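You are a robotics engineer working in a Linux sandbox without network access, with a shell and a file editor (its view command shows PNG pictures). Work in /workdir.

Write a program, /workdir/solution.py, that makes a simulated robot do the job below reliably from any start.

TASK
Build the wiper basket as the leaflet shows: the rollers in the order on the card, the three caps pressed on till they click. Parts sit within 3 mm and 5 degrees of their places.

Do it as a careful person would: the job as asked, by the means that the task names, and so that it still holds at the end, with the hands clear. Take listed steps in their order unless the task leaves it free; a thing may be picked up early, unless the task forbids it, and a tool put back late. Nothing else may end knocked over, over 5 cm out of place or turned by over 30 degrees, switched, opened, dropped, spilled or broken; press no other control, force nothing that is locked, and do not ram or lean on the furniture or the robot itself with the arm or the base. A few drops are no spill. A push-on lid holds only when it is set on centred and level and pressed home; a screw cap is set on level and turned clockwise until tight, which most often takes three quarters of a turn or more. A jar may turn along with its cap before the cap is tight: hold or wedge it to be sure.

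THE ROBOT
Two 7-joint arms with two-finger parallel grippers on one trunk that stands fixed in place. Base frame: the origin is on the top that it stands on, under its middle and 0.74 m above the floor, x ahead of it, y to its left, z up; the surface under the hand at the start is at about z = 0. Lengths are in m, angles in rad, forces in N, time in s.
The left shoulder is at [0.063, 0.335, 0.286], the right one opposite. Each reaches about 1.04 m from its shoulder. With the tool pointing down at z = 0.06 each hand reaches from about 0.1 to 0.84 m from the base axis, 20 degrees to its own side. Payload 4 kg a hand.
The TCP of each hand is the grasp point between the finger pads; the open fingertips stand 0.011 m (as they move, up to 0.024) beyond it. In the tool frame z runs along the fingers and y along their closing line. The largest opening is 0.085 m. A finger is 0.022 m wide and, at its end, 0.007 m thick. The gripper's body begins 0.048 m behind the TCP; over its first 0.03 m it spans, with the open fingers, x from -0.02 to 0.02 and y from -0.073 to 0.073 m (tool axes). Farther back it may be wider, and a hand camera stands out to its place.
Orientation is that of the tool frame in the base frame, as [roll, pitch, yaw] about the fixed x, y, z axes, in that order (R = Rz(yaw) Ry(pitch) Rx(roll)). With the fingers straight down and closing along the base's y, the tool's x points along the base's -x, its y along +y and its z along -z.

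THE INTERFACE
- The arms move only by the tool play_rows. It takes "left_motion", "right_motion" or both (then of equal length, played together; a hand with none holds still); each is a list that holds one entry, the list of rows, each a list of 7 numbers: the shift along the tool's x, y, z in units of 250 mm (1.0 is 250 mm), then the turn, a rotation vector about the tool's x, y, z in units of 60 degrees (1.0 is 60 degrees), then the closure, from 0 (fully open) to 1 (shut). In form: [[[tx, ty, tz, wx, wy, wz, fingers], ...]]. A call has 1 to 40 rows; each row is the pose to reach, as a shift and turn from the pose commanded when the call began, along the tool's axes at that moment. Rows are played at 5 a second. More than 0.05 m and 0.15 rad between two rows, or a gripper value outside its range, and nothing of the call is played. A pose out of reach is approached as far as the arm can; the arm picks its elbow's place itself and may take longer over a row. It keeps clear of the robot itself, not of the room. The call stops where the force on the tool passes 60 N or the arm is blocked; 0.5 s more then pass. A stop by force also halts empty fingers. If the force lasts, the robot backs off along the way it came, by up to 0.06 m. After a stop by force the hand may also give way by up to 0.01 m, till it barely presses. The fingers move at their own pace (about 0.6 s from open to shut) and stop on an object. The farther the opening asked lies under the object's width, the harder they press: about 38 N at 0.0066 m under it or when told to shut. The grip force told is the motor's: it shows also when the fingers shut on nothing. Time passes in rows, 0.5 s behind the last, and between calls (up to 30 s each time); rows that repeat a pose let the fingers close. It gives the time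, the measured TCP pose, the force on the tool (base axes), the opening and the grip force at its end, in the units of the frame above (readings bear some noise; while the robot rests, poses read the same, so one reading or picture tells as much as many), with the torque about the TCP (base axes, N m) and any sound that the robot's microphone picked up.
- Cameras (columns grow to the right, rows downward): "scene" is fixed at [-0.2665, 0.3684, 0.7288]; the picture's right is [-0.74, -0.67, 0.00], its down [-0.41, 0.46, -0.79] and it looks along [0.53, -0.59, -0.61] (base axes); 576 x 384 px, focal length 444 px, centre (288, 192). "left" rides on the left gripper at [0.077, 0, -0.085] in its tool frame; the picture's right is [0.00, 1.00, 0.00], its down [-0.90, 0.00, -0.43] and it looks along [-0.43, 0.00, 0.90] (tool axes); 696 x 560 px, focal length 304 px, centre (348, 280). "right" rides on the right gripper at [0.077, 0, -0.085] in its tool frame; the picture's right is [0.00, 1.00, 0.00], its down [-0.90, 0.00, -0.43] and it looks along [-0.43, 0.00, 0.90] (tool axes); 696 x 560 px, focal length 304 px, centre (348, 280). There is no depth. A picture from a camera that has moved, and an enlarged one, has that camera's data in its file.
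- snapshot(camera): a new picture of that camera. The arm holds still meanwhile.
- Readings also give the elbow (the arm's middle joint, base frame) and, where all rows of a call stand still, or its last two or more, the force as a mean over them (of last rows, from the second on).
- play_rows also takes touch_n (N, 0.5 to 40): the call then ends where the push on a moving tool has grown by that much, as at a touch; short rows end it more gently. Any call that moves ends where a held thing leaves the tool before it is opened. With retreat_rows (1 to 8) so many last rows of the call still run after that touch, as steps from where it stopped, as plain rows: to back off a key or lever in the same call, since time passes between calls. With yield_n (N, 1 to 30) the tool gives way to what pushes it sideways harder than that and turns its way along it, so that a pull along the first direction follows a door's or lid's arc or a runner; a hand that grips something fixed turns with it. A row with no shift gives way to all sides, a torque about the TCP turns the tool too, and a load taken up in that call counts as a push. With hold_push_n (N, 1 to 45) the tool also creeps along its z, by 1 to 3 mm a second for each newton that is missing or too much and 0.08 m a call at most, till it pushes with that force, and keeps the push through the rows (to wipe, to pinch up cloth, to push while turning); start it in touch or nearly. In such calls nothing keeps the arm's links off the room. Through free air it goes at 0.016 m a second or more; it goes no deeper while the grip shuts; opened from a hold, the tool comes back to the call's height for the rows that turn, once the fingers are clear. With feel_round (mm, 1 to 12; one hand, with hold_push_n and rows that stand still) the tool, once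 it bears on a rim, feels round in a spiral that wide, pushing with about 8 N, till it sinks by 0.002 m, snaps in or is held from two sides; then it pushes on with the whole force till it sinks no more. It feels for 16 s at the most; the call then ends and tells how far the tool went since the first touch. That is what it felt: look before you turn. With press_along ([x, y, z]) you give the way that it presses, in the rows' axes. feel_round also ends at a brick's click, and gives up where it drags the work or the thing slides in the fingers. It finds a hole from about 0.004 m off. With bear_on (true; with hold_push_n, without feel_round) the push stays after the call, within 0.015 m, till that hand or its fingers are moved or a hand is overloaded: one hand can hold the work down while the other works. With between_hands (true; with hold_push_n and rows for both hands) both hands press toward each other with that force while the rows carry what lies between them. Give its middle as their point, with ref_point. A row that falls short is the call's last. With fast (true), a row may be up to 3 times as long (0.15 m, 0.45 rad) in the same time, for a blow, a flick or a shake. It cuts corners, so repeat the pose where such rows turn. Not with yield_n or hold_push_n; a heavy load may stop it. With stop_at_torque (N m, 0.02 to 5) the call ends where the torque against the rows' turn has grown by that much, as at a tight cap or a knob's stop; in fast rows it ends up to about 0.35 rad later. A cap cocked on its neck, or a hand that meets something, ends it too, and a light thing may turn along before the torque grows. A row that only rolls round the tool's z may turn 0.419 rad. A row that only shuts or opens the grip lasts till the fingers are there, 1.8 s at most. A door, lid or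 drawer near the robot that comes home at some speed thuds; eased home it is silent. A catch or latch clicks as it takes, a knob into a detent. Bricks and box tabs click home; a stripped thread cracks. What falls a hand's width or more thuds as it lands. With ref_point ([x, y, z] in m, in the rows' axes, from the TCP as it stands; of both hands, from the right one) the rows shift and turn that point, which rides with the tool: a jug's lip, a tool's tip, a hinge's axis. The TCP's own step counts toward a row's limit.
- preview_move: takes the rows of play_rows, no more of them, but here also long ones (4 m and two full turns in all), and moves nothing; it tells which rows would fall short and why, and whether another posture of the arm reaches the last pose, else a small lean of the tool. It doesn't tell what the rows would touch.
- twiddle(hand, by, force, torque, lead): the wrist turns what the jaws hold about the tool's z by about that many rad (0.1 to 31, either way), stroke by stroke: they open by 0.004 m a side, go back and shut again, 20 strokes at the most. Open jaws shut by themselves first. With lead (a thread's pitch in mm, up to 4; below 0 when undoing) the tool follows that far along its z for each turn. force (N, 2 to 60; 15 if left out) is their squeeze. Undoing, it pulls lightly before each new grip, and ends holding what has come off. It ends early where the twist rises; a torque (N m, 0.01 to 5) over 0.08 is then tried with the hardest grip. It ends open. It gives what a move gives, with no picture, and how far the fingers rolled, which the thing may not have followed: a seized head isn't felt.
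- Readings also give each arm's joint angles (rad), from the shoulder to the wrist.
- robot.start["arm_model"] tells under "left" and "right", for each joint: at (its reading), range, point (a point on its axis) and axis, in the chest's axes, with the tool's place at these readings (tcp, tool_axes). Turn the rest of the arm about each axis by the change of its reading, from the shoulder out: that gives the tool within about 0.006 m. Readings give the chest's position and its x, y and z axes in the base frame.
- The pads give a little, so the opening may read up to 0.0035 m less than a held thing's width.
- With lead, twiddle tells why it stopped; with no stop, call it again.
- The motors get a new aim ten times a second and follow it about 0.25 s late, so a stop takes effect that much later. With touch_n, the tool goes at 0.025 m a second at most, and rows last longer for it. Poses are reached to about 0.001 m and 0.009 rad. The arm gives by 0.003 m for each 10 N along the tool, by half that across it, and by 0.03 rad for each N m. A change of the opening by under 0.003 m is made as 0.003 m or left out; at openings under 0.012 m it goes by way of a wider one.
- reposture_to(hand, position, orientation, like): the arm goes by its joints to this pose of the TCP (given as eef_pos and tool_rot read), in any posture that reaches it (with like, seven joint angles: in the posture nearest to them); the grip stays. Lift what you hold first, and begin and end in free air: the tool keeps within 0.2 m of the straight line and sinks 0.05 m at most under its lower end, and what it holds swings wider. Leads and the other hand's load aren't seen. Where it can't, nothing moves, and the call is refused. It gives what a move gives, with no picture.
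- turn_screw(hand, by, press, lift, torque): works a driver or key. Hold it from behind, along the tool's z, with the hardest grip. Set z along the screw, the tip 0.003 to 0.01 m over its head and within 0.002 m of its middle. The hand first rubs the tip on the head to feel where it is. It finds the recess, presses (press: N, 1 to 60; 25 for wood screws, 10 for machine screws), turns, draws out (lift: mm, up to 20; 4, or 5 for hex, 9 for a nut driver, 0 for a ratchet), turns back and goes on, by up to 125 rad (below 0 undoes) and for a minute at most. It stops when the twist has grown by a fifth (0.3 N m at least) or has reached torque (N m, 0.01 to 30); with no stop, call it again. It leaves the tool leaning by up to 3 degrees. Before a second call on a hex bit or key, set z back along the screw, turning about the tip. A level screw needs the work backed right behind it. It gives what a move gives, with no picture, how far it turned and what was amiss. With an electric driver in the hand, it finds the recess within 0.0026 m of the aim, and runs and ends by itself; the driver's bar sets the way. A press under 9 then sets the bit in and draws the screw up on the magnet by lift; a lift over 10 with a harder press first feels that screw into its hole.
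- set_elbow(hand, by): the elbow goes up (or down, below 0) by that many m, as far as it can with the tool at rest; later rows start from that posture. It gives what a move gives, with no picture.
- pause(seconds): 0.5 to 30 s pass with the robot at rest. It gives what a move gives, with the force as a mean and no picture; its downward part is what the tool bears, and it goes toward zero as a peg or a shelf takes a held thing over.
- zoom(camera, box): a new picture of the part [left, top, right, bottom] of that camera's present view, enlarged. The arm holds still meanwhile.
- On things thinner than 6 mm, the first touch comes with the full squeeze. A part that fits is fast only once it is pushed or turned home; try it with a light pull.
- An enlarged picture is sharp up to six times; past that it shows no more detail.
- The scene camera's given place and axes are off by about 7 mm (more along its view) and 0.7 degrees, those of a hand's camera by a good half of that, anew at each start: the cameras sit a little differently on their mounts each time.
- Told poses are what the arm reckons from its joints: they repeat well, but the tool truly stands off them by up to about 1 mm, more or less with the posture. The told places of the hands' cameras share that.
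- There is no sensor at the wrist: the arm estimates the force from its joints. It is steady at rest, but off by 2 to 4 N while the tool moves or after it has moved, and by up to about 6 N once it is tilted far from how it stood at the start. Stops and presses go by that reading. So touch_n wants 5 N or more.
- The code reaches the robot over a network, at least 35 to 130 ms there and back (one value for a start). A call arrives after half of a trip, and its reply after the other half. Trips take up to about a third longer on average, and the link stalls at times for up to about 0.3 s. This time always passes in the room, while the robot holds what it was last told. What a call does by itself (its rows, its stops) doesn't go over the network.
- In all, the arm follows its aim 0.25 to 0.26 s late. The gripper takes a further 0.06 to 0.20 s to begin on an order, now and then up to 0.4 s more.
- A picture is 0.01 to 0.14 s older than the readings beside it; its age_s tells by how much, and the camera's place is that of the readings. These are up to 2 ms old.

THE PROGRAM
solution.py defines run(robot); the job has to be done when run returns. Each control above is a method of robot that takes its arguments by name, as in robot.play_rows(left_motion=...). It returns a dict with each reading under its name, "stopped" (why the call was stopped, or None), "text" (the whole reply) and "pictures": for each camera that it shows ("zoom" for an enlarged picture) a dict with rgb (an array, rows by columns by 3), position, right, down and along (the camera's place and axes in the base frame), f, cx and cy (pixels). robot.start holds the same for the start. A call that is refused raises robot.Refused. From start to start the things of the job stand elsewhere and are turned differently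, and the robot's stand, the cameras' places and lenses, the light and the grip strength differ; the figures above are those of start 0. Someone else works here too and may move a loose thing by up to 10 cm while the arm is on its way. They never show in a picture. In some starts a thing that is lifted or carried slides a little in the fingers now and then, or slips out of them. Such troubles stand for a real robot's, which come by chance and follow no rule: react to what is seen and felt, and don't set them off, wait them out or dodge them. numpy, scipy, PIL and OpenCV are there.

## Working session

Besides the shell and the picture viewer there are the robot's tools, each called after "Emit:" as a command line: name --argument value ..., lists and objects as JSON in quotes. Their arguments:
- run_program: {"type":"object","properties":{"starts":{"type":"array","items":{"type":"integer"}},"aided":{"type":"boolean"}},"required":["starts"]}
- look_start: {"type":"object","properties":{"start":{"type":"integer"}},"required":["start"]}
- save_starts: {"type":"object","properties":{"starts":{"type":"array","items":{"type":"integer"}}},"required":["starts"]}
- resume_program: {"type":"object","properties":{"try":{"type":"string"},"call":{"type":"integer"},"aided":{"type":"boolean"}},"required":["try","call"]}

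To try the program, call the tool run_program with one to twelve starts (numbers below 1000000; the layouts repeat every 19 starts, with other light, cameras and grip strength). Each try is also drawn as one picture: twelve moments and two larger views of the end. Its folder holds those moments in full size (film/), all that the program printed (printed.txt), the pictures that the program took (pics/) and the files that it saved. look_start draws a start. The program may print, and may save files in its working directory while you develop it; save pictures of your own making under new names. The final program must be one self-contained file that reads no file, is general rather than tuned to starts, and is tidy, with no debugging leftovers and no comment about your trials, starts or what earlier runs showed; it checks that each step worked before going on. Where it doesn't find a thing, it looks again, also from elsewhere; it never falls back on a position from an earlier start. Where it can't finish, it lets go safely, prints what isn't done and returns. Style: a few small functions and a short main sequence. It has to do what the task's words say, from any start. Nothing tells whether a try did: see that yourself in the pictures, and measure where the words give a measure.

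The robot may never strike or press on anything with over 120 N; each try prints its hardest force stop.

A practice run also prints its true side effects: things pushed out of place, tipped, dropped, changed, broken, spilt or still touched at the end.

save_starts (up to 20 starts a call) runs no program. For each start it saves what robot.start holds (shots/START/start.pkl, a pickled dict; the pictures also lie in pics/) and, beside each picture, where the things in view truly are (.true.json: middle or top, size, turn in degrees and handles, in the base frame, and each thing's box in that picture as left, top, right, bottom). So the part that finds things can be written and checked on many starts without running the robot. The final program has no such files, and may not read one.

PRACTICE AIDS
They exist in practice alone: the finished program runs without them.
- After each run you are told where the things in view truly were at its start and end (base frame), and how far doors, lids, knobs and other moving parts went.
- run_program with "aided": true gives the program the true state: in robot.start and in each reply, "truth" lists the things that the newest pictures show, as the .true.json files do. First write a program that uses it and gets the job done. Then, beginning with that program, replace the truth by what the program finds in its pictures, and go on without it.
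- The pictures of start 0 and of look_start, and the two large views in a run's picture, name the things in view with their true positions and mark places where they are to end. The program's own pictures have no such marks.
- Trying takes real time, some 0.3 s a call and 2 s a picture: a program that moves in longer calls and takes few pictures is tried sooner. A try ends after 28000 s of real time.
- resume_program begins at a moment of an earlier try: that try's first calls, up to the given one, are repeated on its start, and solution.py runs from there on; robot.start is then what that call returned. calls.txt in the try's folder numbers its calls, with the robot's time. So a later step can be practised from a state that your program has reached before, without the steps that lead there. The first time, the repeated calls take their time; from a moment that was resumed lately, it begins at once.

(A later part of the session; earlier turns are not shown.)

```bash
cd /workdir/dev; ls; wc -l src/*.py; cat src/a_head.py src/b_parts.py
```

```text
a1.py
a10.py
a11.py
a12.py
a2.py
a3.py
a4.py
a5.py
a6.py
a7.py
a8.py
a9.py
an.py
bases.pkl
build.sh
cal0_left.pkl
drop.py
ds.pkl
ds.py
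ds2.py
ds3.py
ds4.py
e1.py
e2.py
e3.py
e4.py
ed.py
fl.py
kin0.py
lib0.py
mock.py
mont.py
rows.pkl
src
src_009
t.py
t2.py
tt.py
tv.py
util.py
vis0.py
wrap.py
  125 src/a_head.py
   94 src/b_parts.py
  118 src/c_view.py
  170 src/d_arm.py
   90 src/e_bench.py
  131 src/f_look.py
  147 src/g_job.py
  875 total
"""Builds the wiper basket: lower rollers, middle ring, upper rollers, spider, caps.

Poses are 4 x 4 matrices in the base frame. A part's own frame lies in the middle of its foot, z up.
"""
from contextlib import suppress
from dataclasses import dataclass
from functools import cached_property
from itertools import permutations, product

import cv2
import numpy as np
from numpy import pi, radians
from numpy.linalg import inv, norm
from scipy.optimize import least_squares
from scipy.spatial.transform import Rotation

ROD_CIRCLE, ROD_TOP, FIRST_SEAT = 0.045, 0.1645, 0.020
THIRDS, AROUND = radians([0, 120, 240]), radians(np.arange(0, 360, 15))
LEAN = radians(40)       # at this lean of the hand its camera looks straight down on the pinch
PINCH = 0.012            # from the TCP to the spot of the pads that holds a part
PAD = 0.0175             # the least height of that spot when the hand leans
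FULL_OPENING = 0.0853
TRAVEL_HEIGHT = 0.26     # a held part clears the rods when the TCP is this high
CARD_LEAN = radians(30)


class Trouble(Exception):
    """A step did not work out."""


# ---------------------------------------------------------------- geometry

def pose(position=(0, 0, 0), rotvec=(0, 0, 0)):
    """One pose or a stack of them."""
    position, turn = np.asarray(position, float), Rotation.from_rotvec(rotvec).as_matrix()
    T = np.zeros(np.broadcast_shapes(position.shape[:-1], turn.shape[:-2]) + (4, 4))
    T[..., :3, :3], T[..., :3, 3], T[..., 3, 3] = turn, position, 1
    return T


def spun(yaw, position=(0, 0, 0)):
    return pose(position, np.multiply.outer(yaw, [0, 0, 1.0]))


def raised(T, height):
    return pose([0, 0, height]) @ T


def lifted(T):
    """The pose from which a hand comes straight down to T."""
    height = np.clip(TRAVEL_HEIGHT - T[..., 2, 3], 0, 0.07)
    return pose(np.multiply.outer(height, [0, 0, 1.0])) @ T


def between(a, b, share):
    change = inv(a) @ b
    return a @ pose(share * place(change), share * rotvec_of(change))


def place(T):
    return T[..., :3, 3]


def yaw_of(T):
    return np.arctan2(T[..., 1, 0], T[..., 0, 0])


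def rotvec_of(T):
    return Rotation.from_matrix(T[..., :3, :3]).as_rotvec()


def carry(T, points):
    return points @ np.swapaxes(T[..., :3, :3], -1, -2) + T[..., None, :3, 3]


def polar(radius, angle, z=0.0):
    return np.stack(np.broadcast_arrays(radius * np.cos(angle), radius * np.sin(angle), z), -1)


def leaning(lean):
    """The tool with its pinch at the origin and its fingers leaning toward +x, camera uppermost."""
    return pose(rotvec=[0, -lean, 0]) @ pose(rotvec=[pi, 0, 0]) @ pose([0, 0, -PINCH])


def circle(radius, z, centre=(0, 0), count=32):
    """A piece of outline: pairs of points that lie close together on an edge."""
    angle = np.linspace(0, 2 * pi, count, endpoint=False) - pi / 2
    return np.stack([polar(radius, angle, z), polar(radius, angle + 0.01, z)], 1) + [*centre, 0]


def line(a, b, count=12):
    share = np.linspace(0, 1, count)[:, None, None] + [[0], [0.01]]
    return a + share * np.subtract(b, a)


def threefold(*pieces):
    return np.concatenate([carry(spun(angle), np.concatenate(pieces)) for angle in THIRDS])


def hand_blocks(opening):
    """The hand as convex blocks in the tool frame, each given by two rectangles (x0, x1, y0, y1, z)."""
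    y, tip = opening / 2, 0.0245 - 1.85 * opening ** 2
    finger = [[(-.011, .011, y, y + .007, tip), (-.011, .011, y, y + .017, tip - .036)],
              [(-.015, .015, y, y + .024, tip - .036), (-.02, .02, .006, .064 + .1 * y, -.07)]]
    other = [[(x0, x1, -y0, -y1, z) for x0, x1, y0, y1, z in block] for block in finger]
    body = [[(-.018, .018, -.03, .03, -.048), (-.038, .038, -.045, .045, -.1)],
            [(-.056, -.03, -.02, .02, -.08), (-.056, -.03, -.02, .02, -.122)],
            [(-.04, .04, -.04, .04, -.1), (-.047, .047, -.047, .047, -.35)],
            [(.064, .1, -.016, .016, -.086), (.04, .104, -.016, .016, -.122)],
            [(.04, .095, -.048, .048, -.138), (.04, .095, -.048, .048, -.165)]]
    return np.array([[[[(r[i], r[j], r[4]) for i in (0, 1)] for j in (2, 3)] for r in block]
                     for block in finger + other + body])


def hand_points(opening, spacing=0.009):
    """Points spread over the faces of the hand's blocks."""
    points = []
    for block in hand_blocks(opening):
        shares = [np.linspace(0, 1, min(12, 2 + int(norm(np.diff(block, axis=k), axis=-1).max() / spacing)))
                  for k in range(3)]
        grid = np.einsum('ai,bj,ck,ijkd->abcd', *[np.c_[1 - s, s] for s in shares], block)
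        grid[1:-1, 1:-1, 1:-1] = np.nan
        points.append(grid[np.isfinite(grid[..., 0])])
    return np.concatenate(points)


# ---------------------------------------------------------------- parts

@dataclass(eq=False)
class Kind:
    """A kind of part in one way of lying."""
    name: str
    height: float                 # of its round top face, or of its axis if it lies on its side
    rims: tuple                   # radii of that face's edges
    rests: float = 0.0            # the height of its foot where it waits
    details: np.ndarray = None    # further edges, which tell how it is turned
    bulk: tuple = ()              # upright cylinders (x, y, radius, height) that enclose it
    width: float = 0.0            # between the fingers
    grasps: np.ndarray = None     # poses of the tool that hold it
    tolls: np.ndarray = 0.0       # how much each of them is disliked
    fallen: tuple = ()            # the kinds that it becomes when it topples

    @cached_property
    def outline(self):
        return np.concatenate([*self.rounds, *([] if self.details is None else [self.details])])

    @cached_property
    def rounds(self):
        return [circle(r, self.height, count=24 + int(700 * r)) for r in self.rims]

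    @cached_property
    def marks(self):
        """The outlines by which it is first spotted from above."""
        return [np.concatenate(self.rounds)] if self.rims else [carry(spun(a), self.details) for a in AROUND[:12]]


def on_side(name, length, width, rests, ribs, taper=0.0):
    """A cylinder that lies along x, its foot ahead; its other end may be tapered."""
    r, half = width / 2 - 0.0004 * (ribs > 1), length / 2
    arcs = [circle(r - taper, half)[2:15], circle(r, -half)[2:15],
            *(circle(r, z, count=24)[3:10] for z in np.linspace(-half, half, ribs + 1)[1:-1])]
    sides = [line((0, y * r, -half), (0, y * r, half - taper), 2 + int(length / 0.002)) for y in (1, -1)]
    tapers = [line((0, y * r, half - taper), (0, y * (r - taper), half), 4) for y in (1, -1) if taper]
    edges = carry(pose([0, 0, r], [0, -pi / 2, 0]), np.concatenate(arcs + sides + tapers))
    grasps = spun(np.array([0, pi])) @ pose([half - max(PAD, 0.7 * length), 0, PAD]) @ leaning(pi / 4)
    bulk = [(x, 0, width / 2, width) for x in np.linspace(-0.7 * half, 0.7 * half, 4)]
    return Kind(f'fallen {name}', r, (), rests, edges, bulk, width, grasps, np.array([0, 8.0 * bool(taper)]))


def standing(name, height, rims, rests, width, pinch, fallen, details=None, arms=()):
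    """A part that is held by a round body, best with the camera straight above it."""
    leans, tolls = np.repeat([[LEAN, radians(31)], [0, 4]], len(AROUND), 1)
    grasps = spun(np.tile(AROUND, 2), [0, 0, pinch]) @ np.array([leaning(lean) for lean in leans])
    return Kind(name, height, rims, rests, details, [(0, 0, width / 2, height), *arms], width, grasps, tolls, fallen)


def roller(name, length, pinch):
    fallen = on_side(name, length, 0.024, 0.004, round(length / 0.005))
    return standing(name, length, (0.01115, 0.00555), 0.004, 0.024, pinch, (fallen,))


ROD_TIPS = threefold(circle(0.0033, ROD_TOP, (ROD_CIRCLE, 0)))
PLATE = np.array([(x * 0.077, y * 0.079, 0.0135) for x, y in ((1, 1), (-1, 1), (-1, -1), (1, -1))])
BASE = Kind('base', FIRST_SEAT, (0.0357, 0.0545), details=np.concatenate([
    *map(line, PLATE, np.roll(PLATE, 1, 0), [24] * 4), ROD_TIPS,
    *(circle(0.00465, 0.016, np.sign(corner[:2]) * [0.066, 0.068], 20) for corner in PLATE),
    threefold(circle(0.0065, 0.0135, (0.066, 0), 20), circle(0.00465, 0.028, (-0.063, 0), 20))]))
WHITE, BLACK = roller('white roller', 0.04, 0.037), roller('black roller', 0.02, 0.0185)
UPENDED_CAP = Kind('upended cap', 0.017, (0.009, 0.0045), 0.0, None, [(0, 0, 0.009, 0.017)], 0.018,
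                   spun(AROUND) @ pose([0.009 - PAD, 0, PAD]) @ leaning(pi / 4))
CAP = standing('cap', 0.017, (0.008,), 0.0, 0.018, 0.0185, (UPENDED_CAP, on_side('cap', 0.017, 0.018, 0.0, 1, 0.002)))
RING = Kind('middle ring', 0.006, (0.03565, 0.05425), 0.012, threefold(circle(0.00505, 0.006, (ROD_CIRCLE, 0))),
            [(0, 0, 0.055, 0.006)], 0.0207,
            spun(np.repeat(THIRDS, 2)) @ spun(np.tile([pi / 2, -pi / 2], 3), [-0.0447, 0, 0.005]) @ leaning(0))
SPIDER = standing('spider', 0.028, (0.01155, 0.0057), 0.0, 0.024, 0.025, (), threefold(
    circle(0.0052, 0.006, (ROD_CIRCLE, 0)), circle(0.0095, 0.006, (ROD_CIRCLE, 0))[:17],
    *(line((0.045, y * 0.0095, 0.006), (0.018, y * 0.0118, 0.006)) for y in (1, -1))),
    [(*polar(radius, angle)[:2], 0.011, 0.006) for radius in (0.02, 0.032, 0.044) for angle in THIRDS])

COLUMNS = np.array([0.0595, 0, -0.0595])
SHEET = pose([0, 0, 0.028], [0, CARD_LEAN - pi / 2, 0])    # the card's face: x up from its middle dot, y to the left
CARD = carry(SHEET, np.concatenate([piece for y in COLUMNS for piece in (
    circle(0.014, 0, (0, y)), *(line((0.03, y + side, 0), (0.2, y + side, 0)) for side in (0.0187, -0.0187)))]))


@dataclass(eq=False)
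class Part:
    kind: Kind
    pose: np.ndarray
    match: float = 0.0

    def gap(self, T):
        return norm((place(self.pose) - place(T))[:2])

    def posts(self):
        """Upright cylinders (x, y, radius, top) that enclose it."""
        bulk = np.array(self.kind.bulk)
        x, y, top = carry(self.pose, bulk[:, [0, 1, 3]]).T
        return np.c_[x, y, bulk[:, 2], top]
```

```bash
cd /workdir/dev; cat src/c_view.py src/d_arm.py
```

```text
# ---------------------------------------------------------------- pictures

def edge_field(rgb, blur=0.7):
    """Per pixel the edge's strength (0 to 1) times the cosine and sine of twice its normal's angle."""
    smooth = cv2.GaussianBlur(rgb, (0, 0), blur)
    gx, gy = cv2.Scharr(smooth, -1, 1, 0) / 32, cv2.Scharr(smooth, -1, 0, 1) / 32
    field = np.dstack([(gx * gx - gy * gy).mean(2), (2 * gx * gy).mean(2)])
    size = np.sqrt(norm(field, axis=2, keepdims=True)) + 1e-3
    return field / (size * (size + 8))


def stencil(outline, step):
    """An outline seen from above, as a small edge field."""
    half = int(abs(outline[..., :2]).max() / step) + 4
    field, cells = np.zeros((2 * half + 1, 2 * half + 1, 2)), (outline[:, 0, 1::-1] / step).round().astype(int)
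    np.add.at(field, tuple(cells.T + half), across(*(outline[:, 1] - outline[:, 0])[:, :2].T))
    return cv2.GaussianBlur(field, (0, 0), 1) / len(outline)


def across(dx, dy):
    """The edge field's value for a full edge along that direction."""
    return np.stack([dy * dy - dx * dx, -2 * dx * dy], -1) / (dx * dx + dy * dy + 1e-18)[..., None]


def sample(image, pixels):
    flat = pixels.reshape(-1, pixels.shape[-2], 2).astype(np.float32)
    return cv2.remap(image, flat, None, cv2.INTER_LINEAR).reshape(pixels.shape[:-1] + image.shape[2:])


class View:
    """A picture together with the pose of its camera."""

    def __init__(self, picture, correction=np.eye(4)):
        self.rgb = picture['rgb'].astype(np.float32)
        self.told = pose(picture['position'])
        self.told[:3, :3] = np.array([picture[axis] for axis in ('right', 'down', 'along')]).T
        self.camera = self.told @ correction
        self.f, self.centre = picture['f'], np.array([picture['cx'], picture['cy']]) - 0.5
        self.clear = np.ones(self.rgb.shape[:2], np.float32)

    def project(self, points):
        local = (points - place(self.camera)) @ self.camera[:3, :3]
        return self.f * local[..., :2] / np.maximum(local[..., 2:], 1e-3) + self.centre

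    def at_height(self, pixels, z):
        rays = np.c_[(pixels - self.centre) / self.f, np.ones(len(pixels))] @ self.camera[:3, :3].T
        return place(self.camera) + rays * (z - self.camera[2, 3]) / np.minimum(rays[:, 2:], -1e-3)

    def hide(self, corners):
        """Marks what a convex body covers."""
        hull = cv2.convexHull(self.project(corners.reshape(-1, 3)).round().astype(np.int32))
        cv2.fillConvexPoly(self.clear, hull, 0)

    def shows(self, points):
        return sample(self.clear, self.project(points))

    def colours(self, points):
        return sample(self.rgb, self.project(points))

    @cached_property
    def edges(self):
        return edge_field(self.rgb)

    @cached_property
    def bare(self):
        """Where the picture shows the bare green table."""
        red, green, blue = np.moveaxis(cv2.GaussianBlur(self.rgb, (0, 0), 1), -1, 0)
        excess = (2 * green - red - blue) / (green + 20)
        usual = np.median(np.append(excess[excess > 0.07], 0.15))
        return cv2.erode((excess > 0.55 * usual) * self.clear, np.ones((3, 3)))

    def match(self, outline, poses):
        """How well the unhidden outline lies on the picture's edges (-1 to 1), for each pose."""
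        pixels, ahead = (self.project(carry(poses, outline[:, k])) for k in (0, 1))
        agreement = (sample(self.edges, pixels) * across(*np.moveaxis(ahead - pixels, -1, 0))).sum(-1)
        weight = sample(self.clear, pixels)
        return (agreement * weight).sum(-1) / np.maximum(weight.sum(-1), 0.35 * len(outline))

    def fit(self, outline, guess, shift, depth=0.0, yaw=0.0, tilt=0.0, rounds=16):
        """The best pose near the guess, and its match. The arguments tell how unsure the guess is."""
        middle = carry(guess, outline[:, 0]).mean(0)
        ray = middle - place(self.camera)
        axes = np.array([[shift, 0, 0], [0, shift, 0], depth * ray / norm(ray)])

        def moved(x):
            return pose(middle + x[..., :3] @ axes, x[..., 3:] * [tilt, tilt, yaw]) @ pose(-middle) @ guess

        random, mean = np.random.default_rng(0), np.zeros(6)
        trials = random.normal(size=(2000, 6))
        for _ in range(rounds):
            merit = self.match(outline, moved(trials)) - 0.002 * (trials ** 2).sum(1)
            best = trials[np.argsort(merit)[-25:]]
            spread = (best - mean).T @ (best - mean) / len(best)
            mean = best.mean(0)
            trials = random.multivariate_normal(mean, spread, 250)
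        return moved(mean), float(self.match(outline, moved(mean)))

    def search(self, kind, centre, reach):
        """What may be parts of a kind within reach of a place."""
        size, z = abs(kind.marks[0][..., :2]).max(), kind.rests + kind.height
        step = 0.0007 + min(kind.rims, default=0.01) / 50
        span = np.arange(-reach - size, reach + size, step)
        grid = np.stack(np.broadcast_arrays(centre[0] + span, centre[1] + span[:, None], z), -1)
        edges = edge_field(self.colours(grid)) * cv2.erode(self.shows(grid), np.ones((5, 5)))[..., None]
        votes = np.max([sum(cv2.filter2D(edges[..., k], -1, pattern[..., k]) for k in (0, 1))
                        for pattern in (stencil(mark, step) for mark in kind.marks)], 0)
        peaks = np.argwhere((votes == cv2.dilate(votes, np.ones((15, 15)))) & (votes > 0.08))
        for row, column in sorted(peaks, key=lambda peak: -votes[tuple(peak)])[:30]:
            T = pose(grid[row, column] - [0, 0, kind.height])
            if kind.details is None:
                yield Part(kind, T, self.match(kind.outline, T))
                continue
            depths = np.outer([-0.025, 0, 0.025], grid[row, column] - place(self.camera))
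            poses = (pose(depths)[:, None] @ T @ spun(radians(np.arange(-180, 180, 2)))).reshape(-1, 4, 4)
            matches = self.match(kind.outline, poses)
            if matches.max() > 0.25:
                yield Part(kind, *self.fit(kind.outline, poses[matches.argmax()], 0.002, 0.005, 0.03))

# ---------------------------------------------------------------- arms

class Chain:
    """The kinematics of one arm, for many postures at once."""

    def __init__(self, start, side):
        model, chest = start['arm_model'][side], pose(start['chest position'])
        chest[:3, :3] = np.array(start['chest axes']).T
        self.rest, (self.low, self.high) = np.array(model['at']), np.array(model['range']).T
        self.points, self.axes = carry(chest, np.array(model['point'])), np.array(model['axis']) @ chest[:3, :3].T
        self.tool = pose(model['tcp'])
        self.tool[:3, :3] = np.array(model['tool_axes']).T
        self.tool = chest @ self.tool
        self.foot, self.shoulder = self.points[0] * [1, 1, 0], self.points[1]

    def forward(self, q):
        """The tool's pose, and each joint's point and axis."""
        T, points, axes = pose(np.zeros((len(q), 3))), [], []
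        for angle, point, axis in zip((q - self.rest).T, self.points, self.axes):
            points.append(T[:, :3, :3] @ point + place(T))
            axes.append(T[:, :3, :3] @ axis)
            T = T @ pose(point, np.outer(angle, axis)) @ pose(-point)
        return T @ self.tool, np.stack(points, 1), np.stack(axes, 1)

    def crowding(self, q):
        """How far each joint is into the last half radian of its range."""
        return np.maximum(q - self.high + 0.5, 0) + np.minimum(q - self.low - 0.5, 0)

    def inverse(self, goals, q, steps=25, ease=0.0):
        """Postures near q that reach the goals, and whether they do. Ease draws them off the joints' ends."""
        for step in range(steps):
            T, points, axes = self.forward(q)
            error = np.c_[place(goals) - place(T), 0.3 * rotvec_of(goals @ inv(T))]
            Jt = np.concatenate([np.cross(axes, place(T)[:, None] - points), 0.3 * axes], 2)
            wish = -ease * (step < steps - 8) * (3 * self.crowding(q) + q * [0, 0, 1, 0, 0, 0, 0])
            left = error - np.einsum('nji,nj->ni', Jt, wish)
            change = wish + (Jt @ np.linalg.solve(Jt.swapaxes(1, 2) @ Jt + 1e-4 * np.eye(6), left[..., None]))[..., 0]
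            change /= np.maximum(1, abs(change).max(1, keepdims=True) / 0.3)
            q = np.clip(q + change, self.low + 0.06, self.high - 0.06)
        return q, norm(error, axis=1) < 1e-3

    def solve(self, goals):
        """Elbow-up postures for the goals, and whether they reach them."""
        reach = place(goals) - 0.31 * goals[:, :3, 2] - self.shoulder
        q = np.tile([0, 0.6, 0, 1.5, 0, 0, 0.0], (len(goals), 1))
        q[:, 0] = np.arctan2(reach[:, 1], reach[:, 0]) * self.axes[0, 2]
        T, _, axes = self.forward(q)
        wrist = np.stack([np.cross(axes[:, 5], axes[:, 4]), axes[:, 5], axes[:, 4]], 2)
        q[:, 4:] = Rotation.from_matrix(wrist.swapaxes(1, 2) @ (goals @ inv(T))[:, :3, :3] @ wrist).as_euler('ZYZ')
        return self.inverse(goals, q, 45, ease=0.15)

    def awkwardness(self, q):
        """A cost for joints near their ends, a straight wrist, and a wrist near the other arm."""
        wrist = self.forward(q)[1][:, 5]
        near = np.maximum(0.28 - norm((wrist - self.foot * [1, -1, 0])[:, :2], axis=1), 0)
        straight = np.maximum(0.6 - q[:, 5], 0)
        return (12 * (self.crowding(q) ** 2).sum(1) + 2 * q[:, 2] ** 2 + 0.2 * q[:, 4] ** 2
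                + 20 * straight ** 2 + 1000 * near ** 2)


class Arm:
    """One arm with its gripper and camera."""

    def __init__(self, robot, side):
        self.robot, self.side, self.chain = robot, side, Chain(robot.start, side)
        self.correction = np.eye(4)      # from the camera's told pose to its true one
        self.closure, self.heard = 0.0, ''
        self.read(robot.start)
        self.mount = inv(self.tool) @ View(robot.start['pictures'][side]).told

    def read(self, reply, aim=None):
        """Takes in the readings. The commanded pose is the aim where that was reached, else the measured one."""
        turn = Rotation.from_euler('xyz', reply[self.side + '_tool_rot'])
        self.tool = self.commanded = pose(reply[self.side + '_eef_pos'], turn.as_rotvec())
        self.joints = np.array(reply[self.side + '_joint angles'])
        self.opening = reply[self.side + '_opening']
        self.force = np.array(reply[self.side + '_wrist_force'])
        self.heard += str(reply.get('heard') or '')
        if aim is not None and not reply['stopped'] and norm(place(aim) - place(self.tool)) < 0.002:
            self.commanded = between(aim, self.tool, 0.25)
        return reply['stopped']

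    def rows(self, poses):
        change = inv(self.commanded) @ poses
        rows = np.c_[place(change) / 0.25, rotvec_of(change) / (pi / 3), np.full(len(poses), self.closure)]
        return {self.side + '_motion': [rows.tolist()]}

    def play(self, *goals, **options):
        """Goes through the goals in straight lines. Returns why it stopped short, if it did."""
        path = [self.commanded]
        for goal in goals:
            change = inv(path[-1]) @ goal
            count = 1 + int(max(norm(place(change)) / 0.04, norm(rotvec_of(change)) / 0.115))
            path += list(between(path[-1], goal, np.linspace(0, 1, count + 1)[1:, None]))
        for first in range(1, len(path), 20):
            poses = np.array(path[first:first + 20])
            if stopped := self.read(self.robot.play_rows(**self.rows(poses), **options), poses[-1]):
                return stopped

    def move(self, *goals):
        for path in (goals, goals[-1:]):
            if stopped := self.play(*path):
                raise Trouble(stopped)
            if norm(place(self.tool) - place(goals[-1])) < 0.006:
                return
        raise Trouble(f'the {self.side} arm fell short')

    def push(self, force, **options):
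        """Presses straight down on what the hand touches."""
        if 'feel_round' in options:
            options['press_along'] = (-self.commanded[2, :3]).tolist()
        self.play(self.commanded, hold_push_n=force, **options)

    def can_move(self, *goals):
        return 'fall short' not in self.robot.preview_move(**self.rows(np.array(goals)))['text']

    def grip(self, opening, wait=True):
        """Sets the opening, at once or along with the next move."""
        self.closure = float(np.clip(1 - opening / FULL_OPENING, 0, 1))
        if wait:
            self.play(self.commanded)

    def above(self, T):
        """The pose at travel height over T, moved off the arm's own column."""
        out = (place(T) - self.chain.foot) * [1, 1, 0]
        shift = out * np.maximum(0, 0.25 / norm(out, axis=-1, keepdims=True) - 1)
        shift[..., 2] = np.maximum(0, TRAVEL_HEIGHT - T[..., 2, 3])
        return pose(shift) @ T

    def rise(self):
        if self.tool[2, 3] < TRAVEL_HEIGHT - 0.01:
            self.move(lifted(self.commanded), self.above(self.commanded))

    def travel(self, posture):
        """Goes to a posture along the joints' direct way, lifted clear of the card and the leaflet."""
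        self.rise()
        count = 1 + int(abs(posture - self.joints).max() / 0.4)
        path = self.chain.forward(np.linspace(self.joints, posture, count + 1)[1:])[0]
        path[:-1, 2, 3] = np.maximum(path[:-1, 2, 3], TRAVEL_HEIGHT + 0.04)
        self.move(*path)
        note('drift', (self.joints - posture).round(2))
        if abs(posture - self.joints).max() > 0.3:
            with suppress(self.robot.Refused):
                self.read(self.robot.reposture_to(
                    hand=self.side, position=place(path[-1]).tolist(), like=posture.tolist(),
                    orientation=Rotation.from_matrix(path[-1][:3, :3]).as_euler('xyz').tolist()), path[-1])

    def park(self):
        """Turns the arm out to its own side."""
        out = np.sign(self.chain.foot[1]) * self.chain.axes[0, 2] * 1.35
        self.travel(np.array([out, 0.05, 0, 1.45, 0, 1.6, self.joints[6].clip(-2.5, 2.5)]))

    def view(self, picture=None):
        view = View(picture or self.robot.snapshot(camera=self.side)['pictures'][self.side], self.correction)
        for block in hand_blocks(self.opening)[:5]:
            view.hide(carry(self.tool, block))
        return view

    def close_up(self, target, radius):
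        """A view of the target's surroundings alone: it is finer than a whole picture, and exposed for them."""
        whole = self.view()
        size = np.array(whole.clear.shape[::-1])
        share = np.clip(2 * radius * whole.f / norm(target - place(whole.camera)) / size[1], 1 / 6, 1)
        corner = np.clip(whole.project(target) - share * size / 2, 0, (1 - share) * size)
        box = np.r_[corner, corner + share * size].round().tolist()
        picture = self.robot.zoom(camera=self.side, box=box)['pictures']['zoom']
        step = max(1, round(picture['f'] / whole.f / 1.5))
        rgb = cv2.resize(picture['rgb'], None, fx=1 / step, fy=1 / step, interpolation=cv2.INTER_AREA)
        return self.view({**picture, 'rgb': rgb, **{key: picture[key] / step for key in ('f', 'cx', 'cy')}})
```

```bash
cd /workdir/dev; cat src/e_bench.py src/f_look.py src/g_job.py
```

```text
# ---------------------------------------------------------------- the bench

class Bench:
    """What is known of the table, and where a hand has room on it."""

    def __init__(self):
        self.base = None
        self.sheets = np.inf             # the x at which the card and the leaflet begin
        self.views, self.loose, self.built = [], [], []

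    def posts(self, spare):
        """Upright cylinders (x, y, radius, top) round all that is in a hand's way."""
        posts = [(0, 0, 0.09, 1.0), (0.063, 0.335, 0.055, 0.36), (0.063, -0.335, 0.055, 0.36)]
        if self.base is not None:
            posts += [(x, y, 0.004, ROD_TOP) for x, y, _ in carry(self.base, polar(ROD_CIRCLE, THIRDS))]
            posts += [(x, y, 0.012, 0.028) for x, y, _ in carry(self.base, polar(0.063, THIRDS + pi))]
            posts += [(*place(self.base)[:2], 0.077, FIRST_SEAT)]
        posts += [post for part in self.loose + self.built for post in part.posts()]
        return np.array([post for post in posts if spare is None or norm(post[:2] - place(spare)[:2]) > 0.008])

    def hazard(self, points, spare=None):
        """A cost for each set of hand points: for nearing known things, and for leaving the room seen to be free."""
        points = points.astype(np.float32)
        x, y, z = np.moveaxis(points, -1, 0)
        room = np.full(len(points), 1.0)
        for px, py, radius, top in self.posts(spare):
            room = np.minimum(room, np.maximum(np.hypot(x - px, y - py) - radius, z - top).min(1))
        cost = 6 * np.clip(1 - room / 0.015, 0, 3) ** 2 + 30 * (room < 0.001)
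        foot = np.stack([x + 0.015 - z * np.tan(CARD_LEAN), y, 0 * z], -1)
        in_sheets = (foot[..., 0] > self.sheets) * (z < 0.29) * self.unseen(foot)
        low = (0.01 * (z < 0.13) + 0.04 * (z < 0.05) + 0.1 * (z < 0.015)) * self.unseen(points)
        return cost + (0.05 * in_sheets + low).sum(1)

    def unseen(self, points):
        """1 for the points behind which no view has shown the bare table."""
        return 1 - np.max([sample(view.bare, view.project(points)) for view in self.views], 0) if self.views else 0

    def notice(self, view, centre, reach, kinds=(RING, SPIDER, WHITE, BLACK, CAP)):
        """Takes note of the loose parts that a view shows."""
        for kind in kinds:
            for part in view.search(kind, centre, reach):
                if 0.085 < part.gap(self.base) < 0.6 and appearance(view, part) is kind:
                    self.loose = [old for old in self.loose if old.kind is not kind or old.gap(part.pose) > 0.015]
                    if kind.details is not None or all(old.gap(part.pose) > 0.018 for old in self.loose):
                        self.loose.append(part)
        wide = [part for part in self.loose if part.kind in (RING, SPIDER)]
        self.loose = [part for part in self.loose
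                      if part.kind not in (WHITE, BLACK) or all(part.gap(other.pose) > 0.065 for other in wide)]


def appearance(view, part):
    """The kind that a supposed part looks like by its outline and colour, if any."""
    kind = part.kind
    if kind.details is not None:
        return kind if part.match > 0.55 else None
    core, face, beside = (view.colours(carry(part.pose, polar(radius, AROUND, kind.height))) + 1
                          for radius in (0.002, 0.0075, 0.017))
    if kind is CAP:
        blue = np.percentile(face @ [-1, 0, 1], 70) - max(0, np.median(beside @ [-1, 0, 1]))
        return CAP if part.match > 0.55 and blue > 30 and core.mean() > 0.8 * face.mean() else None
    even = np.percentile(face.mean(1), 15) > 0.8 * np.percentile(face.mean(1), 85)
    core, face, beside = np.median([core, face, beside], 1)
    contrast = face.mean() / beside.mean()
    if not (even and is_grey(face)):
        return None
    if contrast < 0.95 or not (face[1] > 208 or is_grey(beside)):
        return BLACK if part.match > 0.47 else None
    least = 0.35 if contrast < 1.15 else 0.55        # on a bright tray only the bore has an edge
    return WHITE if part.match > least and core.mean() < 0.62 * face.mean() else None


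def is_grey(colour):
    red, green, blue = colour
    return abs(2 * green - red - blue) < 0.08 * green and abs(red - blue) < 0.18 * green


def plans(arm, bench, goals, opening=FULL_OPENING, spare=None):
    """Ways to come down on one of the tool poses, the best first: (cost, index of the pose, posture above it)."""
    tops, lows, points = arm.above(goals), lifted(goals), hand_points(opening)
    path = [(tops + lows) / 2, lows, goals]
    postures, works = arm.chain.solve(tops)
    q, strain = postures, arm.chain.awkwardness(postures)
    for stage in path:
        q, reached = arm.chain.inverse(stage, q, 10)
        works, strain = works & reached, np.maximum(strain, arm.chain.awkwardness(q))
    hazard = np.max([bench.hazard(carry(stage, points), spare) for stage in path[::2]], 0)
    cost = strain + hazard + 0.5 * abs(postures - arm.joints).max(1)
    return [(cost[k], k, postures[k]) for k in np.argsort(cost) if works[k]]


# ---------------------------------------------------------------- looking

def go_above(arm, bench, goals, opening=FULL_OPENING, spare=None):
    """Travels to above the best of the tool poses and returns its index."""
    for cost, index, posture in plans(arm, bench, goals, opening, spare)[:4]:
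        note('plan', cost, index, posture)
        arm.travel(posture)
        if goals[index][2, 3] >= TRAVEL_HEIGHT or arm.can_move(lifted(goals[index]), goals[index]):
            return index
    raise Trouble('out of reach')


def look(arm, bench, target, lean, distance, yaws=AROUND):
    """A view from about that distance, with the target in its middle."""
    tools = spun(yaws) @ leaning(radians(lean))
    cameras = tools @ arm.mount
    go_above(arm, bench, arm.above(pose(target - place(cameras) - distance * cameras[:, :3, 2]) @ tools))
    return arm.view()


def base_in(view, centre, reach):
    found = max(view.search(BASE, centre, reach), key=lambda part: part.match, default=None)
    return found.pose if found and found.match > 0.38 else None


def find_base(arms, bench):
    for arm in arms:
        if (base := base_in(arm.view(arm.robot.start['pictures'][arm.side]), place(arm.tool), 0.5)) is not None:
            return base
    for arm in arms:
        arm.park()
    for arm in arms:
        for share in (0.3, 1.3):
            target = arm.chain.foot * share + [0.25, 0, 0]
            if (base := base_in(look(arm, bench, target, 13, 0.46), target, 0.4)) is not None:
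                return base
        arm.park()
    raise Trouble('the base is nowhere to be seen')


def dot_order(colours):
    """The indices of the red, the yellow and the green one among three colours."""
    likeness = colours @ np.array([[1, -1, 0], [0.5, 0.5, -1], [-1, 1, 0]]).T
    return max(permutations(range(3)), key=lambda order: likeness[order, range(3)].sum())


def calibrate(arm, bench):
    """Measures the base and the camera's true mounting from several sides. Returns the rods: red, yellow, green."""
    sights, sides = [], ((-75, 40, 1), (-45, 13, -1), (0, 13, 1), (0, 40, -1), (45, 13, 1), (75, 40, -1))
    for aside, (heading, lean, side) in product((0.055, -0.13, 0.16), sides):
        with suppress(Trouble):
            target = place(bench.base) + polar(aside * side, radians(heading + 90), 0.05)
            bench.views.append(look(arm, bench, target, lean, 0.33, radians(heading + np.arange(-20, 21, 10))))
            view = arm.close_up(place(bench.base) + [0, 0, 0.05], 0.14)
            if (base := base_in(view, place(bench.base), 0.04)) is not None:
                base, match = view.fit(BASE.outline, base, 0.001, 0.003, 0.01, 0.015, rounds=30)
                note('base', place(base), rotvec_of(base), match)
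                sights.append((view, view.project(carry(base, BASE.outline[:, 0]))))
        if len(sights) == 6:
            break
    if len(sights) < 4:
        raise Trouble('the base could not be measured')

    def misfit(x):
        arm.correction, bench.base = pose(x[:3], x[3:6]), spun(x[6], [*x[7:], 0])
        for view in bench.views + [view for view, _ in sights]:
            view.camera = view.told @ arm.correction
        return np.ravel([view.project(carry(bench.base, BASE.outline[:, 0])) - pixels for view, pixels in sights])

    guess = np.r_[np.zeros(6), yaw_of(bench.base), place(bench.base)[:2]]
    x = least_squares(misfit, guess, loss='soft_l1', f_scale=0.3, x_scale=0.001).x
    note('calibration', x, misfit(x).reshape(len(sights), -1).std(1))
    dots = carry(bench.base, polar(0.066, THIRDS, 0.0135))
    order = dot_order(np.median([view.colours(dots) for view, _ in sights], 0))
    return [bench.base @ pose(polar(ROD_CIRCLE, THIRDS[k])) for k in order]


def card_in(view):
    """The card's pose, found from its yellow dot."""
    red, green, blue = np.moveaxis(cv2.GaussianBlur(view.rgb, (0, 0), 1), -1, 0)
    _, _, sizes, middles = cv2.connectedComponentsWithStats((np.minimum(red, green) - blue > 60).astype(np.uint8))
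    spots = view.at_height(middles[1:][sizes[1:, cv2.CC_STAT_AREA] > 30], SHEET[2, 3]) * [1, 1, 0]
    for spot in spots[:20]:
        poses = (spun(radians(np.arange(-60, 61, 2)), spot)[:, None] @ pose(np.outer(COLUMNS, [0, 1, 0]))).reshape(-1, 4, 4)
        matches = view.match(CARD, poses)
        if matches.max() > 0.3:
            card, match = view.fit(CARD, poses[matches.argmax()], 0.003, 0.006, 0.03, 0.02)
            note('card', place(card), yaw_of(card), match)
            if match > 0.5:
                return card


def read_card(arm, bench):
    """The rollers from the bottom up for the red, the yellow and the green rod."""
    card = next((card for view in bench.views[::-1] if (card := card_in(view)) is not None), None)
    heights = np.array([0, 0.039, 0.098, 0.139, 0.199])
    cells = carry(SHEET, np.stack(np.broadcast_arrays(heights, COLUMNS[:, None], 0), -1))
    for aside in (-0.25, 0.0, 0.25, -0.5, 0.5):
        target = place(bench.base) + [0.25, aside, 0.1] if card is None else place(card @ pose([0.06, aside / 5, 0.1]))
        view = look(arm, bench, target, 40, 0.35, radians(np.arange(-45, 46, 15)))
        if (card := card_in(view)) is None or view.shows(carry(card, cells)).min() < 1:
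            continue
        colours = view.colours(carry(card, cells))
        tiers = colours[dot_order(colours[:, 0]), 1:].mean(2).reshape(3, 2, 2)
        note('cells', tiers.ravel().round())
        if (tiers.min(2) < 0.6 * tiers.max(2)).all():
            bench.sheets = min(carry(card, np.array([[-0.016, 0.1, 0], [-0.016, -0.1, 0]]))[:, 0])
            return np.where(tiers < tiers.mean(2, keepdims=True), BLACK, WHITE).reshape(3, 4)
    raise Trouble('the card could not be read')


def survey(arm, bench, offset, yaws=AROUND):
    """Looks down on a place beside the base and takes note of what lies there."""
    view = look(arm, bench, place(bench.base) + [*offset, 0], 13, 0.46, yaws)
    bench.views.append(view)
    bench.notice(view, place(view.camera), 0.3)
    note('loose', ' '.join('%s(%.0f,%.0f)%.2f' % (p.kind.name[0], *(1000 * place(p.pose)[:2]), p.match) for p in bench.loose))


def nearest_loose(arm, bench, kind):
    """A loose part of that kind; the table is searched if none is known."""
    for offset in [(x, y) for x in (-0.05, -0.2, 0.1) for y in (0, -0.25, 0.25, -0.5)] + [None]:
        known = [part for part in bench.loose if part.kind is kind]
        if known:
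            return min(known, key=lambda part: part.gap(bench.base))
        if offset:
            with suppress(Trouble):
                survey(arm, bench, offset)
    raise Trouble(f'no {kind.name} is to be seen')


# ---------------------------------------------------------------- handling

def confirm(arm, bench, part, close):
    """Measures a loose part anew. If it is gone, it is forgotten and looked for nearby."""
    view, kind = arm.view(), part.kind
    turned = kind.details is not None
    part.pose, part.match = view.fit(kind.outline, part.pose, 0.0015 if close else 0.003, 0.003 * turned, 0.03 * turned)
    note('confirm', kind.name, close, place(part.pose), yaw_of(part.pose), part.match)
    if not (part.match > 0.33 if close else appearance(view, part)):
        bench.loose.remove(part)
        bench.notice(view, place(part.pose), 0.15, [kind])
        raise Trouble(f'the {kind.name} is not where it was')


def holds(arm, kind):
    return arm.closure == 1 and abs(arm.opening - kind.width + 0.0005) < 0.003


def pick(arm, bench, kind):
    """Picks up a part of that kind and returns its pose in the tool frame."""
    arm.grip(FULL_OPENING, wait=False)
    part, gape = nearest_loose(arm, bench, kind), kind.width + (0.006 if kind is RING else 0.011)
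    grasp = kind.grasps[go_above(arm, bench, part.pose @ kind.grasps, gape, part.pose)]
    confirm(arm, bench, part, close=False)
    arm.grip(gape, wait=False)
    arm.move(lifted(part.pose @ grasp))
    confirm(arm, bench, part, close=True)
    arm.move(raised(part.pose @ grasp, 0.03))
    if arm.play(part.pose @ grasp, touch_n=10):
        raise Trouble(f'something is in the way of the {kind.name}')
    arm.grip(0)
    note('gripped', arm.opening, arm.force)
    if not holds(arm, kind):
        arm.grip(gape)
        raise Trouble(f'the fingers missed the {kind.name}')
    bench.loose.remove(part)
    return inv(arm.tool) @ part.pose


def aim(arm, bench, kind, hold, entry):
    """Hovers beside the rods and sees both the part and them. Returns the hold and the entry as measured."""
    goal = raised(entry, 0.012) @ inv(hold)
    back = goal[:3, 0] * [1, 1, 0]
    arm.move(pose(-0.025 * back / norm(back)) @ goal)
    view, turned = arm.view(), kind.details is not None
    outline = (kind.outline if turned else np.concatenate([circle(0.007, 0.017), circle(0.009, 0.015)]) if kind is CAP
               else np.concatenate([kind.outline, circle(0.00455, 0.001)]))
    held, match = view.fit(outline, arm.tool @ hold, 0.001, 0.002, 0.02 * turned, 0.02 * (kind is not CAP), rounds=25)
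    base, seen = view.fit(np.concatenate([BASE.outline, ROD_TIPS, ROD_TIPS]), bench.base, 0.0006)
    change = inv(arm.tool @ hold) @ held
    note('aim', match, (1000 * place(change)).round(1), np.degrees(rotvec_of(change)).round(1), 'base', seen, (1000 * (place(base) - place(bench.base)))[:2].round(2), arm.opening)
    return inv(arm.tool) @ held, base @ inv(bench.base) @ entry


def put(arm, bench, kind, hold, seat):
    """Threads the held part onto its rod or rods, lowers it to its seat and lets go."""
    seats = seat @ spun(AROUND if kind.details is None else THIRDS)
    short = max(0, 0.058 - (seat @ inv(hold) @ pose([0, 0, PINCH]))[2, 3])
    short *= short > 0.004
    arm.rise()
    seat = seats[go_above(arm, bench, raised(seats, short) @ inv(hold), kind.width + 0.008, seat)]
    hold, entry = aim(arm, bench, kind, hold, raised(seat, ROD_TOP - seat[2, 3]))
    lowest = raised(entry, seat[2, 3] - ROD_TOP + (short or -0.006)) @ inv(hold)
    arm.move(raised(entry, 0.004) @ inv(hold))
    touched = arm.play(lowest, touch_n=12)
    left = (arm.tool @ hold)[2, 3] - seat[2, 3]
    note('lowered', (1000 * (place(arm.tool @ hold) - place(seat))).round(1), short, bool(touched))
    if holds(arm, kind) and left > short + 0.005:
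        arm.push(10, feel_round=3)
        note('felt', (1000 * (place(arm.tool @ hold) - place(seat))).round(1))
        touched = arm.play(pose((place(arm.tool) - place(lowest)) * [1, 1, 0]) @ lowest, touch_n=15)
        left = (arm.tool @ hold)[2, 3] - seat[2, 3]
        note('lowered', (1000 * (place(arm.tool @ hold) - place(seat))).round(1), short, bool(touched))
    if left > short + 0.005:
        raise Trouble(f'the {kind.name} did not go down to its seat')
    arm.grip(kind.width + 0.008)
    arm.rise()
    view = arm.view()
    found, match = view.fit(kind.outline, seat, 0.0007)
    note('seated', match, (1000 * (place(found) - place(seat))).round(1))
    bench.built.append(Part(kind, seat))


def press(arm, bench, seat):
    """Presses a cap home with the closed fingertips."""
    goals = raised(seat, CAP.height) @ spun(AROUND, [0, 0, 0.0245 - PINCH]) @ leaning(0)
    arm.grip(0, wait=False)
    goal = goals[go_above(arm, bench, goals, 0.0, seat)]
    arm.move(raised(goal, 0.01))
    arm.play(raised(goal, -0.006), touch_n=6)
    for force in (30, 45, 45):
        arm.push(force)
        note('press', force, (1000 * (place(arm.tool) - place(goal))).round(1), arm.force, arm.heard)
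        if 'snap' in arm.heard:
            break
    arm.rise()


def mount(arm, bench, kind, seat):
    """Brings one part to its seat, and tries again after a mishap."""
    hold, arm.heard = None, ''
    for _ in range(6):
        try:
            if not holds(arm, kind):
                hold = pick(arm, bench, kind)
            return put(arm, bench, kind, hold, seat)
        except Trouble as trouble:
            note('TROUBLE', str(trouble)[:100])
            if str(trouble).startswith('no '):
                raise
            with suppress(Trouble):
                arm.rise()
            if 'left the tool' in str(trouble):
                arm.grip(FULL_OPENING)
                arm.view()
    raise Trouble(f'the {kind.name} could not be put in place')


def steps(rods, order, base):
    """The parts and their seats, in the leaflet's order."""
    def tier(first, foot):
        for level in (0, 1):
            for rod, rollers in zip(rods, order):
                yield rollers[first + level], raised(rod, foot + level * rollers[first].height)

    return [*tier(0, FIRST_SEAT), (RING, raised(base, 0.080)), *tier(2, 0.086), (SPIDER, raised(base, 0.146)),
            *((CAP, raised(rod, 0.152)) for rod in rods)]


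def run(robot):
    arms, bench = [Arm(robot, side) for side in ('left', 'right')], Bench()
    bench.base = find_base(arms, bench)
    arm, idle = sorted(arms, key=lambda arm: norm(arm.chain.foot - place(bench.base)))
    idle.park()
    rods = calibrate(arm, bench)
    for aside in (0.27, 0, -0.3):
        survey(arm, bench, (-0.08, aside), radians(np.arange(-30, 31, 15)))
    order = read_card(arm, bench)
    note([[k.name[0] for k in r] for r in order], [place(r).round(3) for r in rods])
    for kind, seat in steps(rods, order, bench.base):
        mount(arm, bench, kind, seat)
        if kind is CAP:
            press(arm, bench, seat)
    arm.park()
    note('DONE')
```

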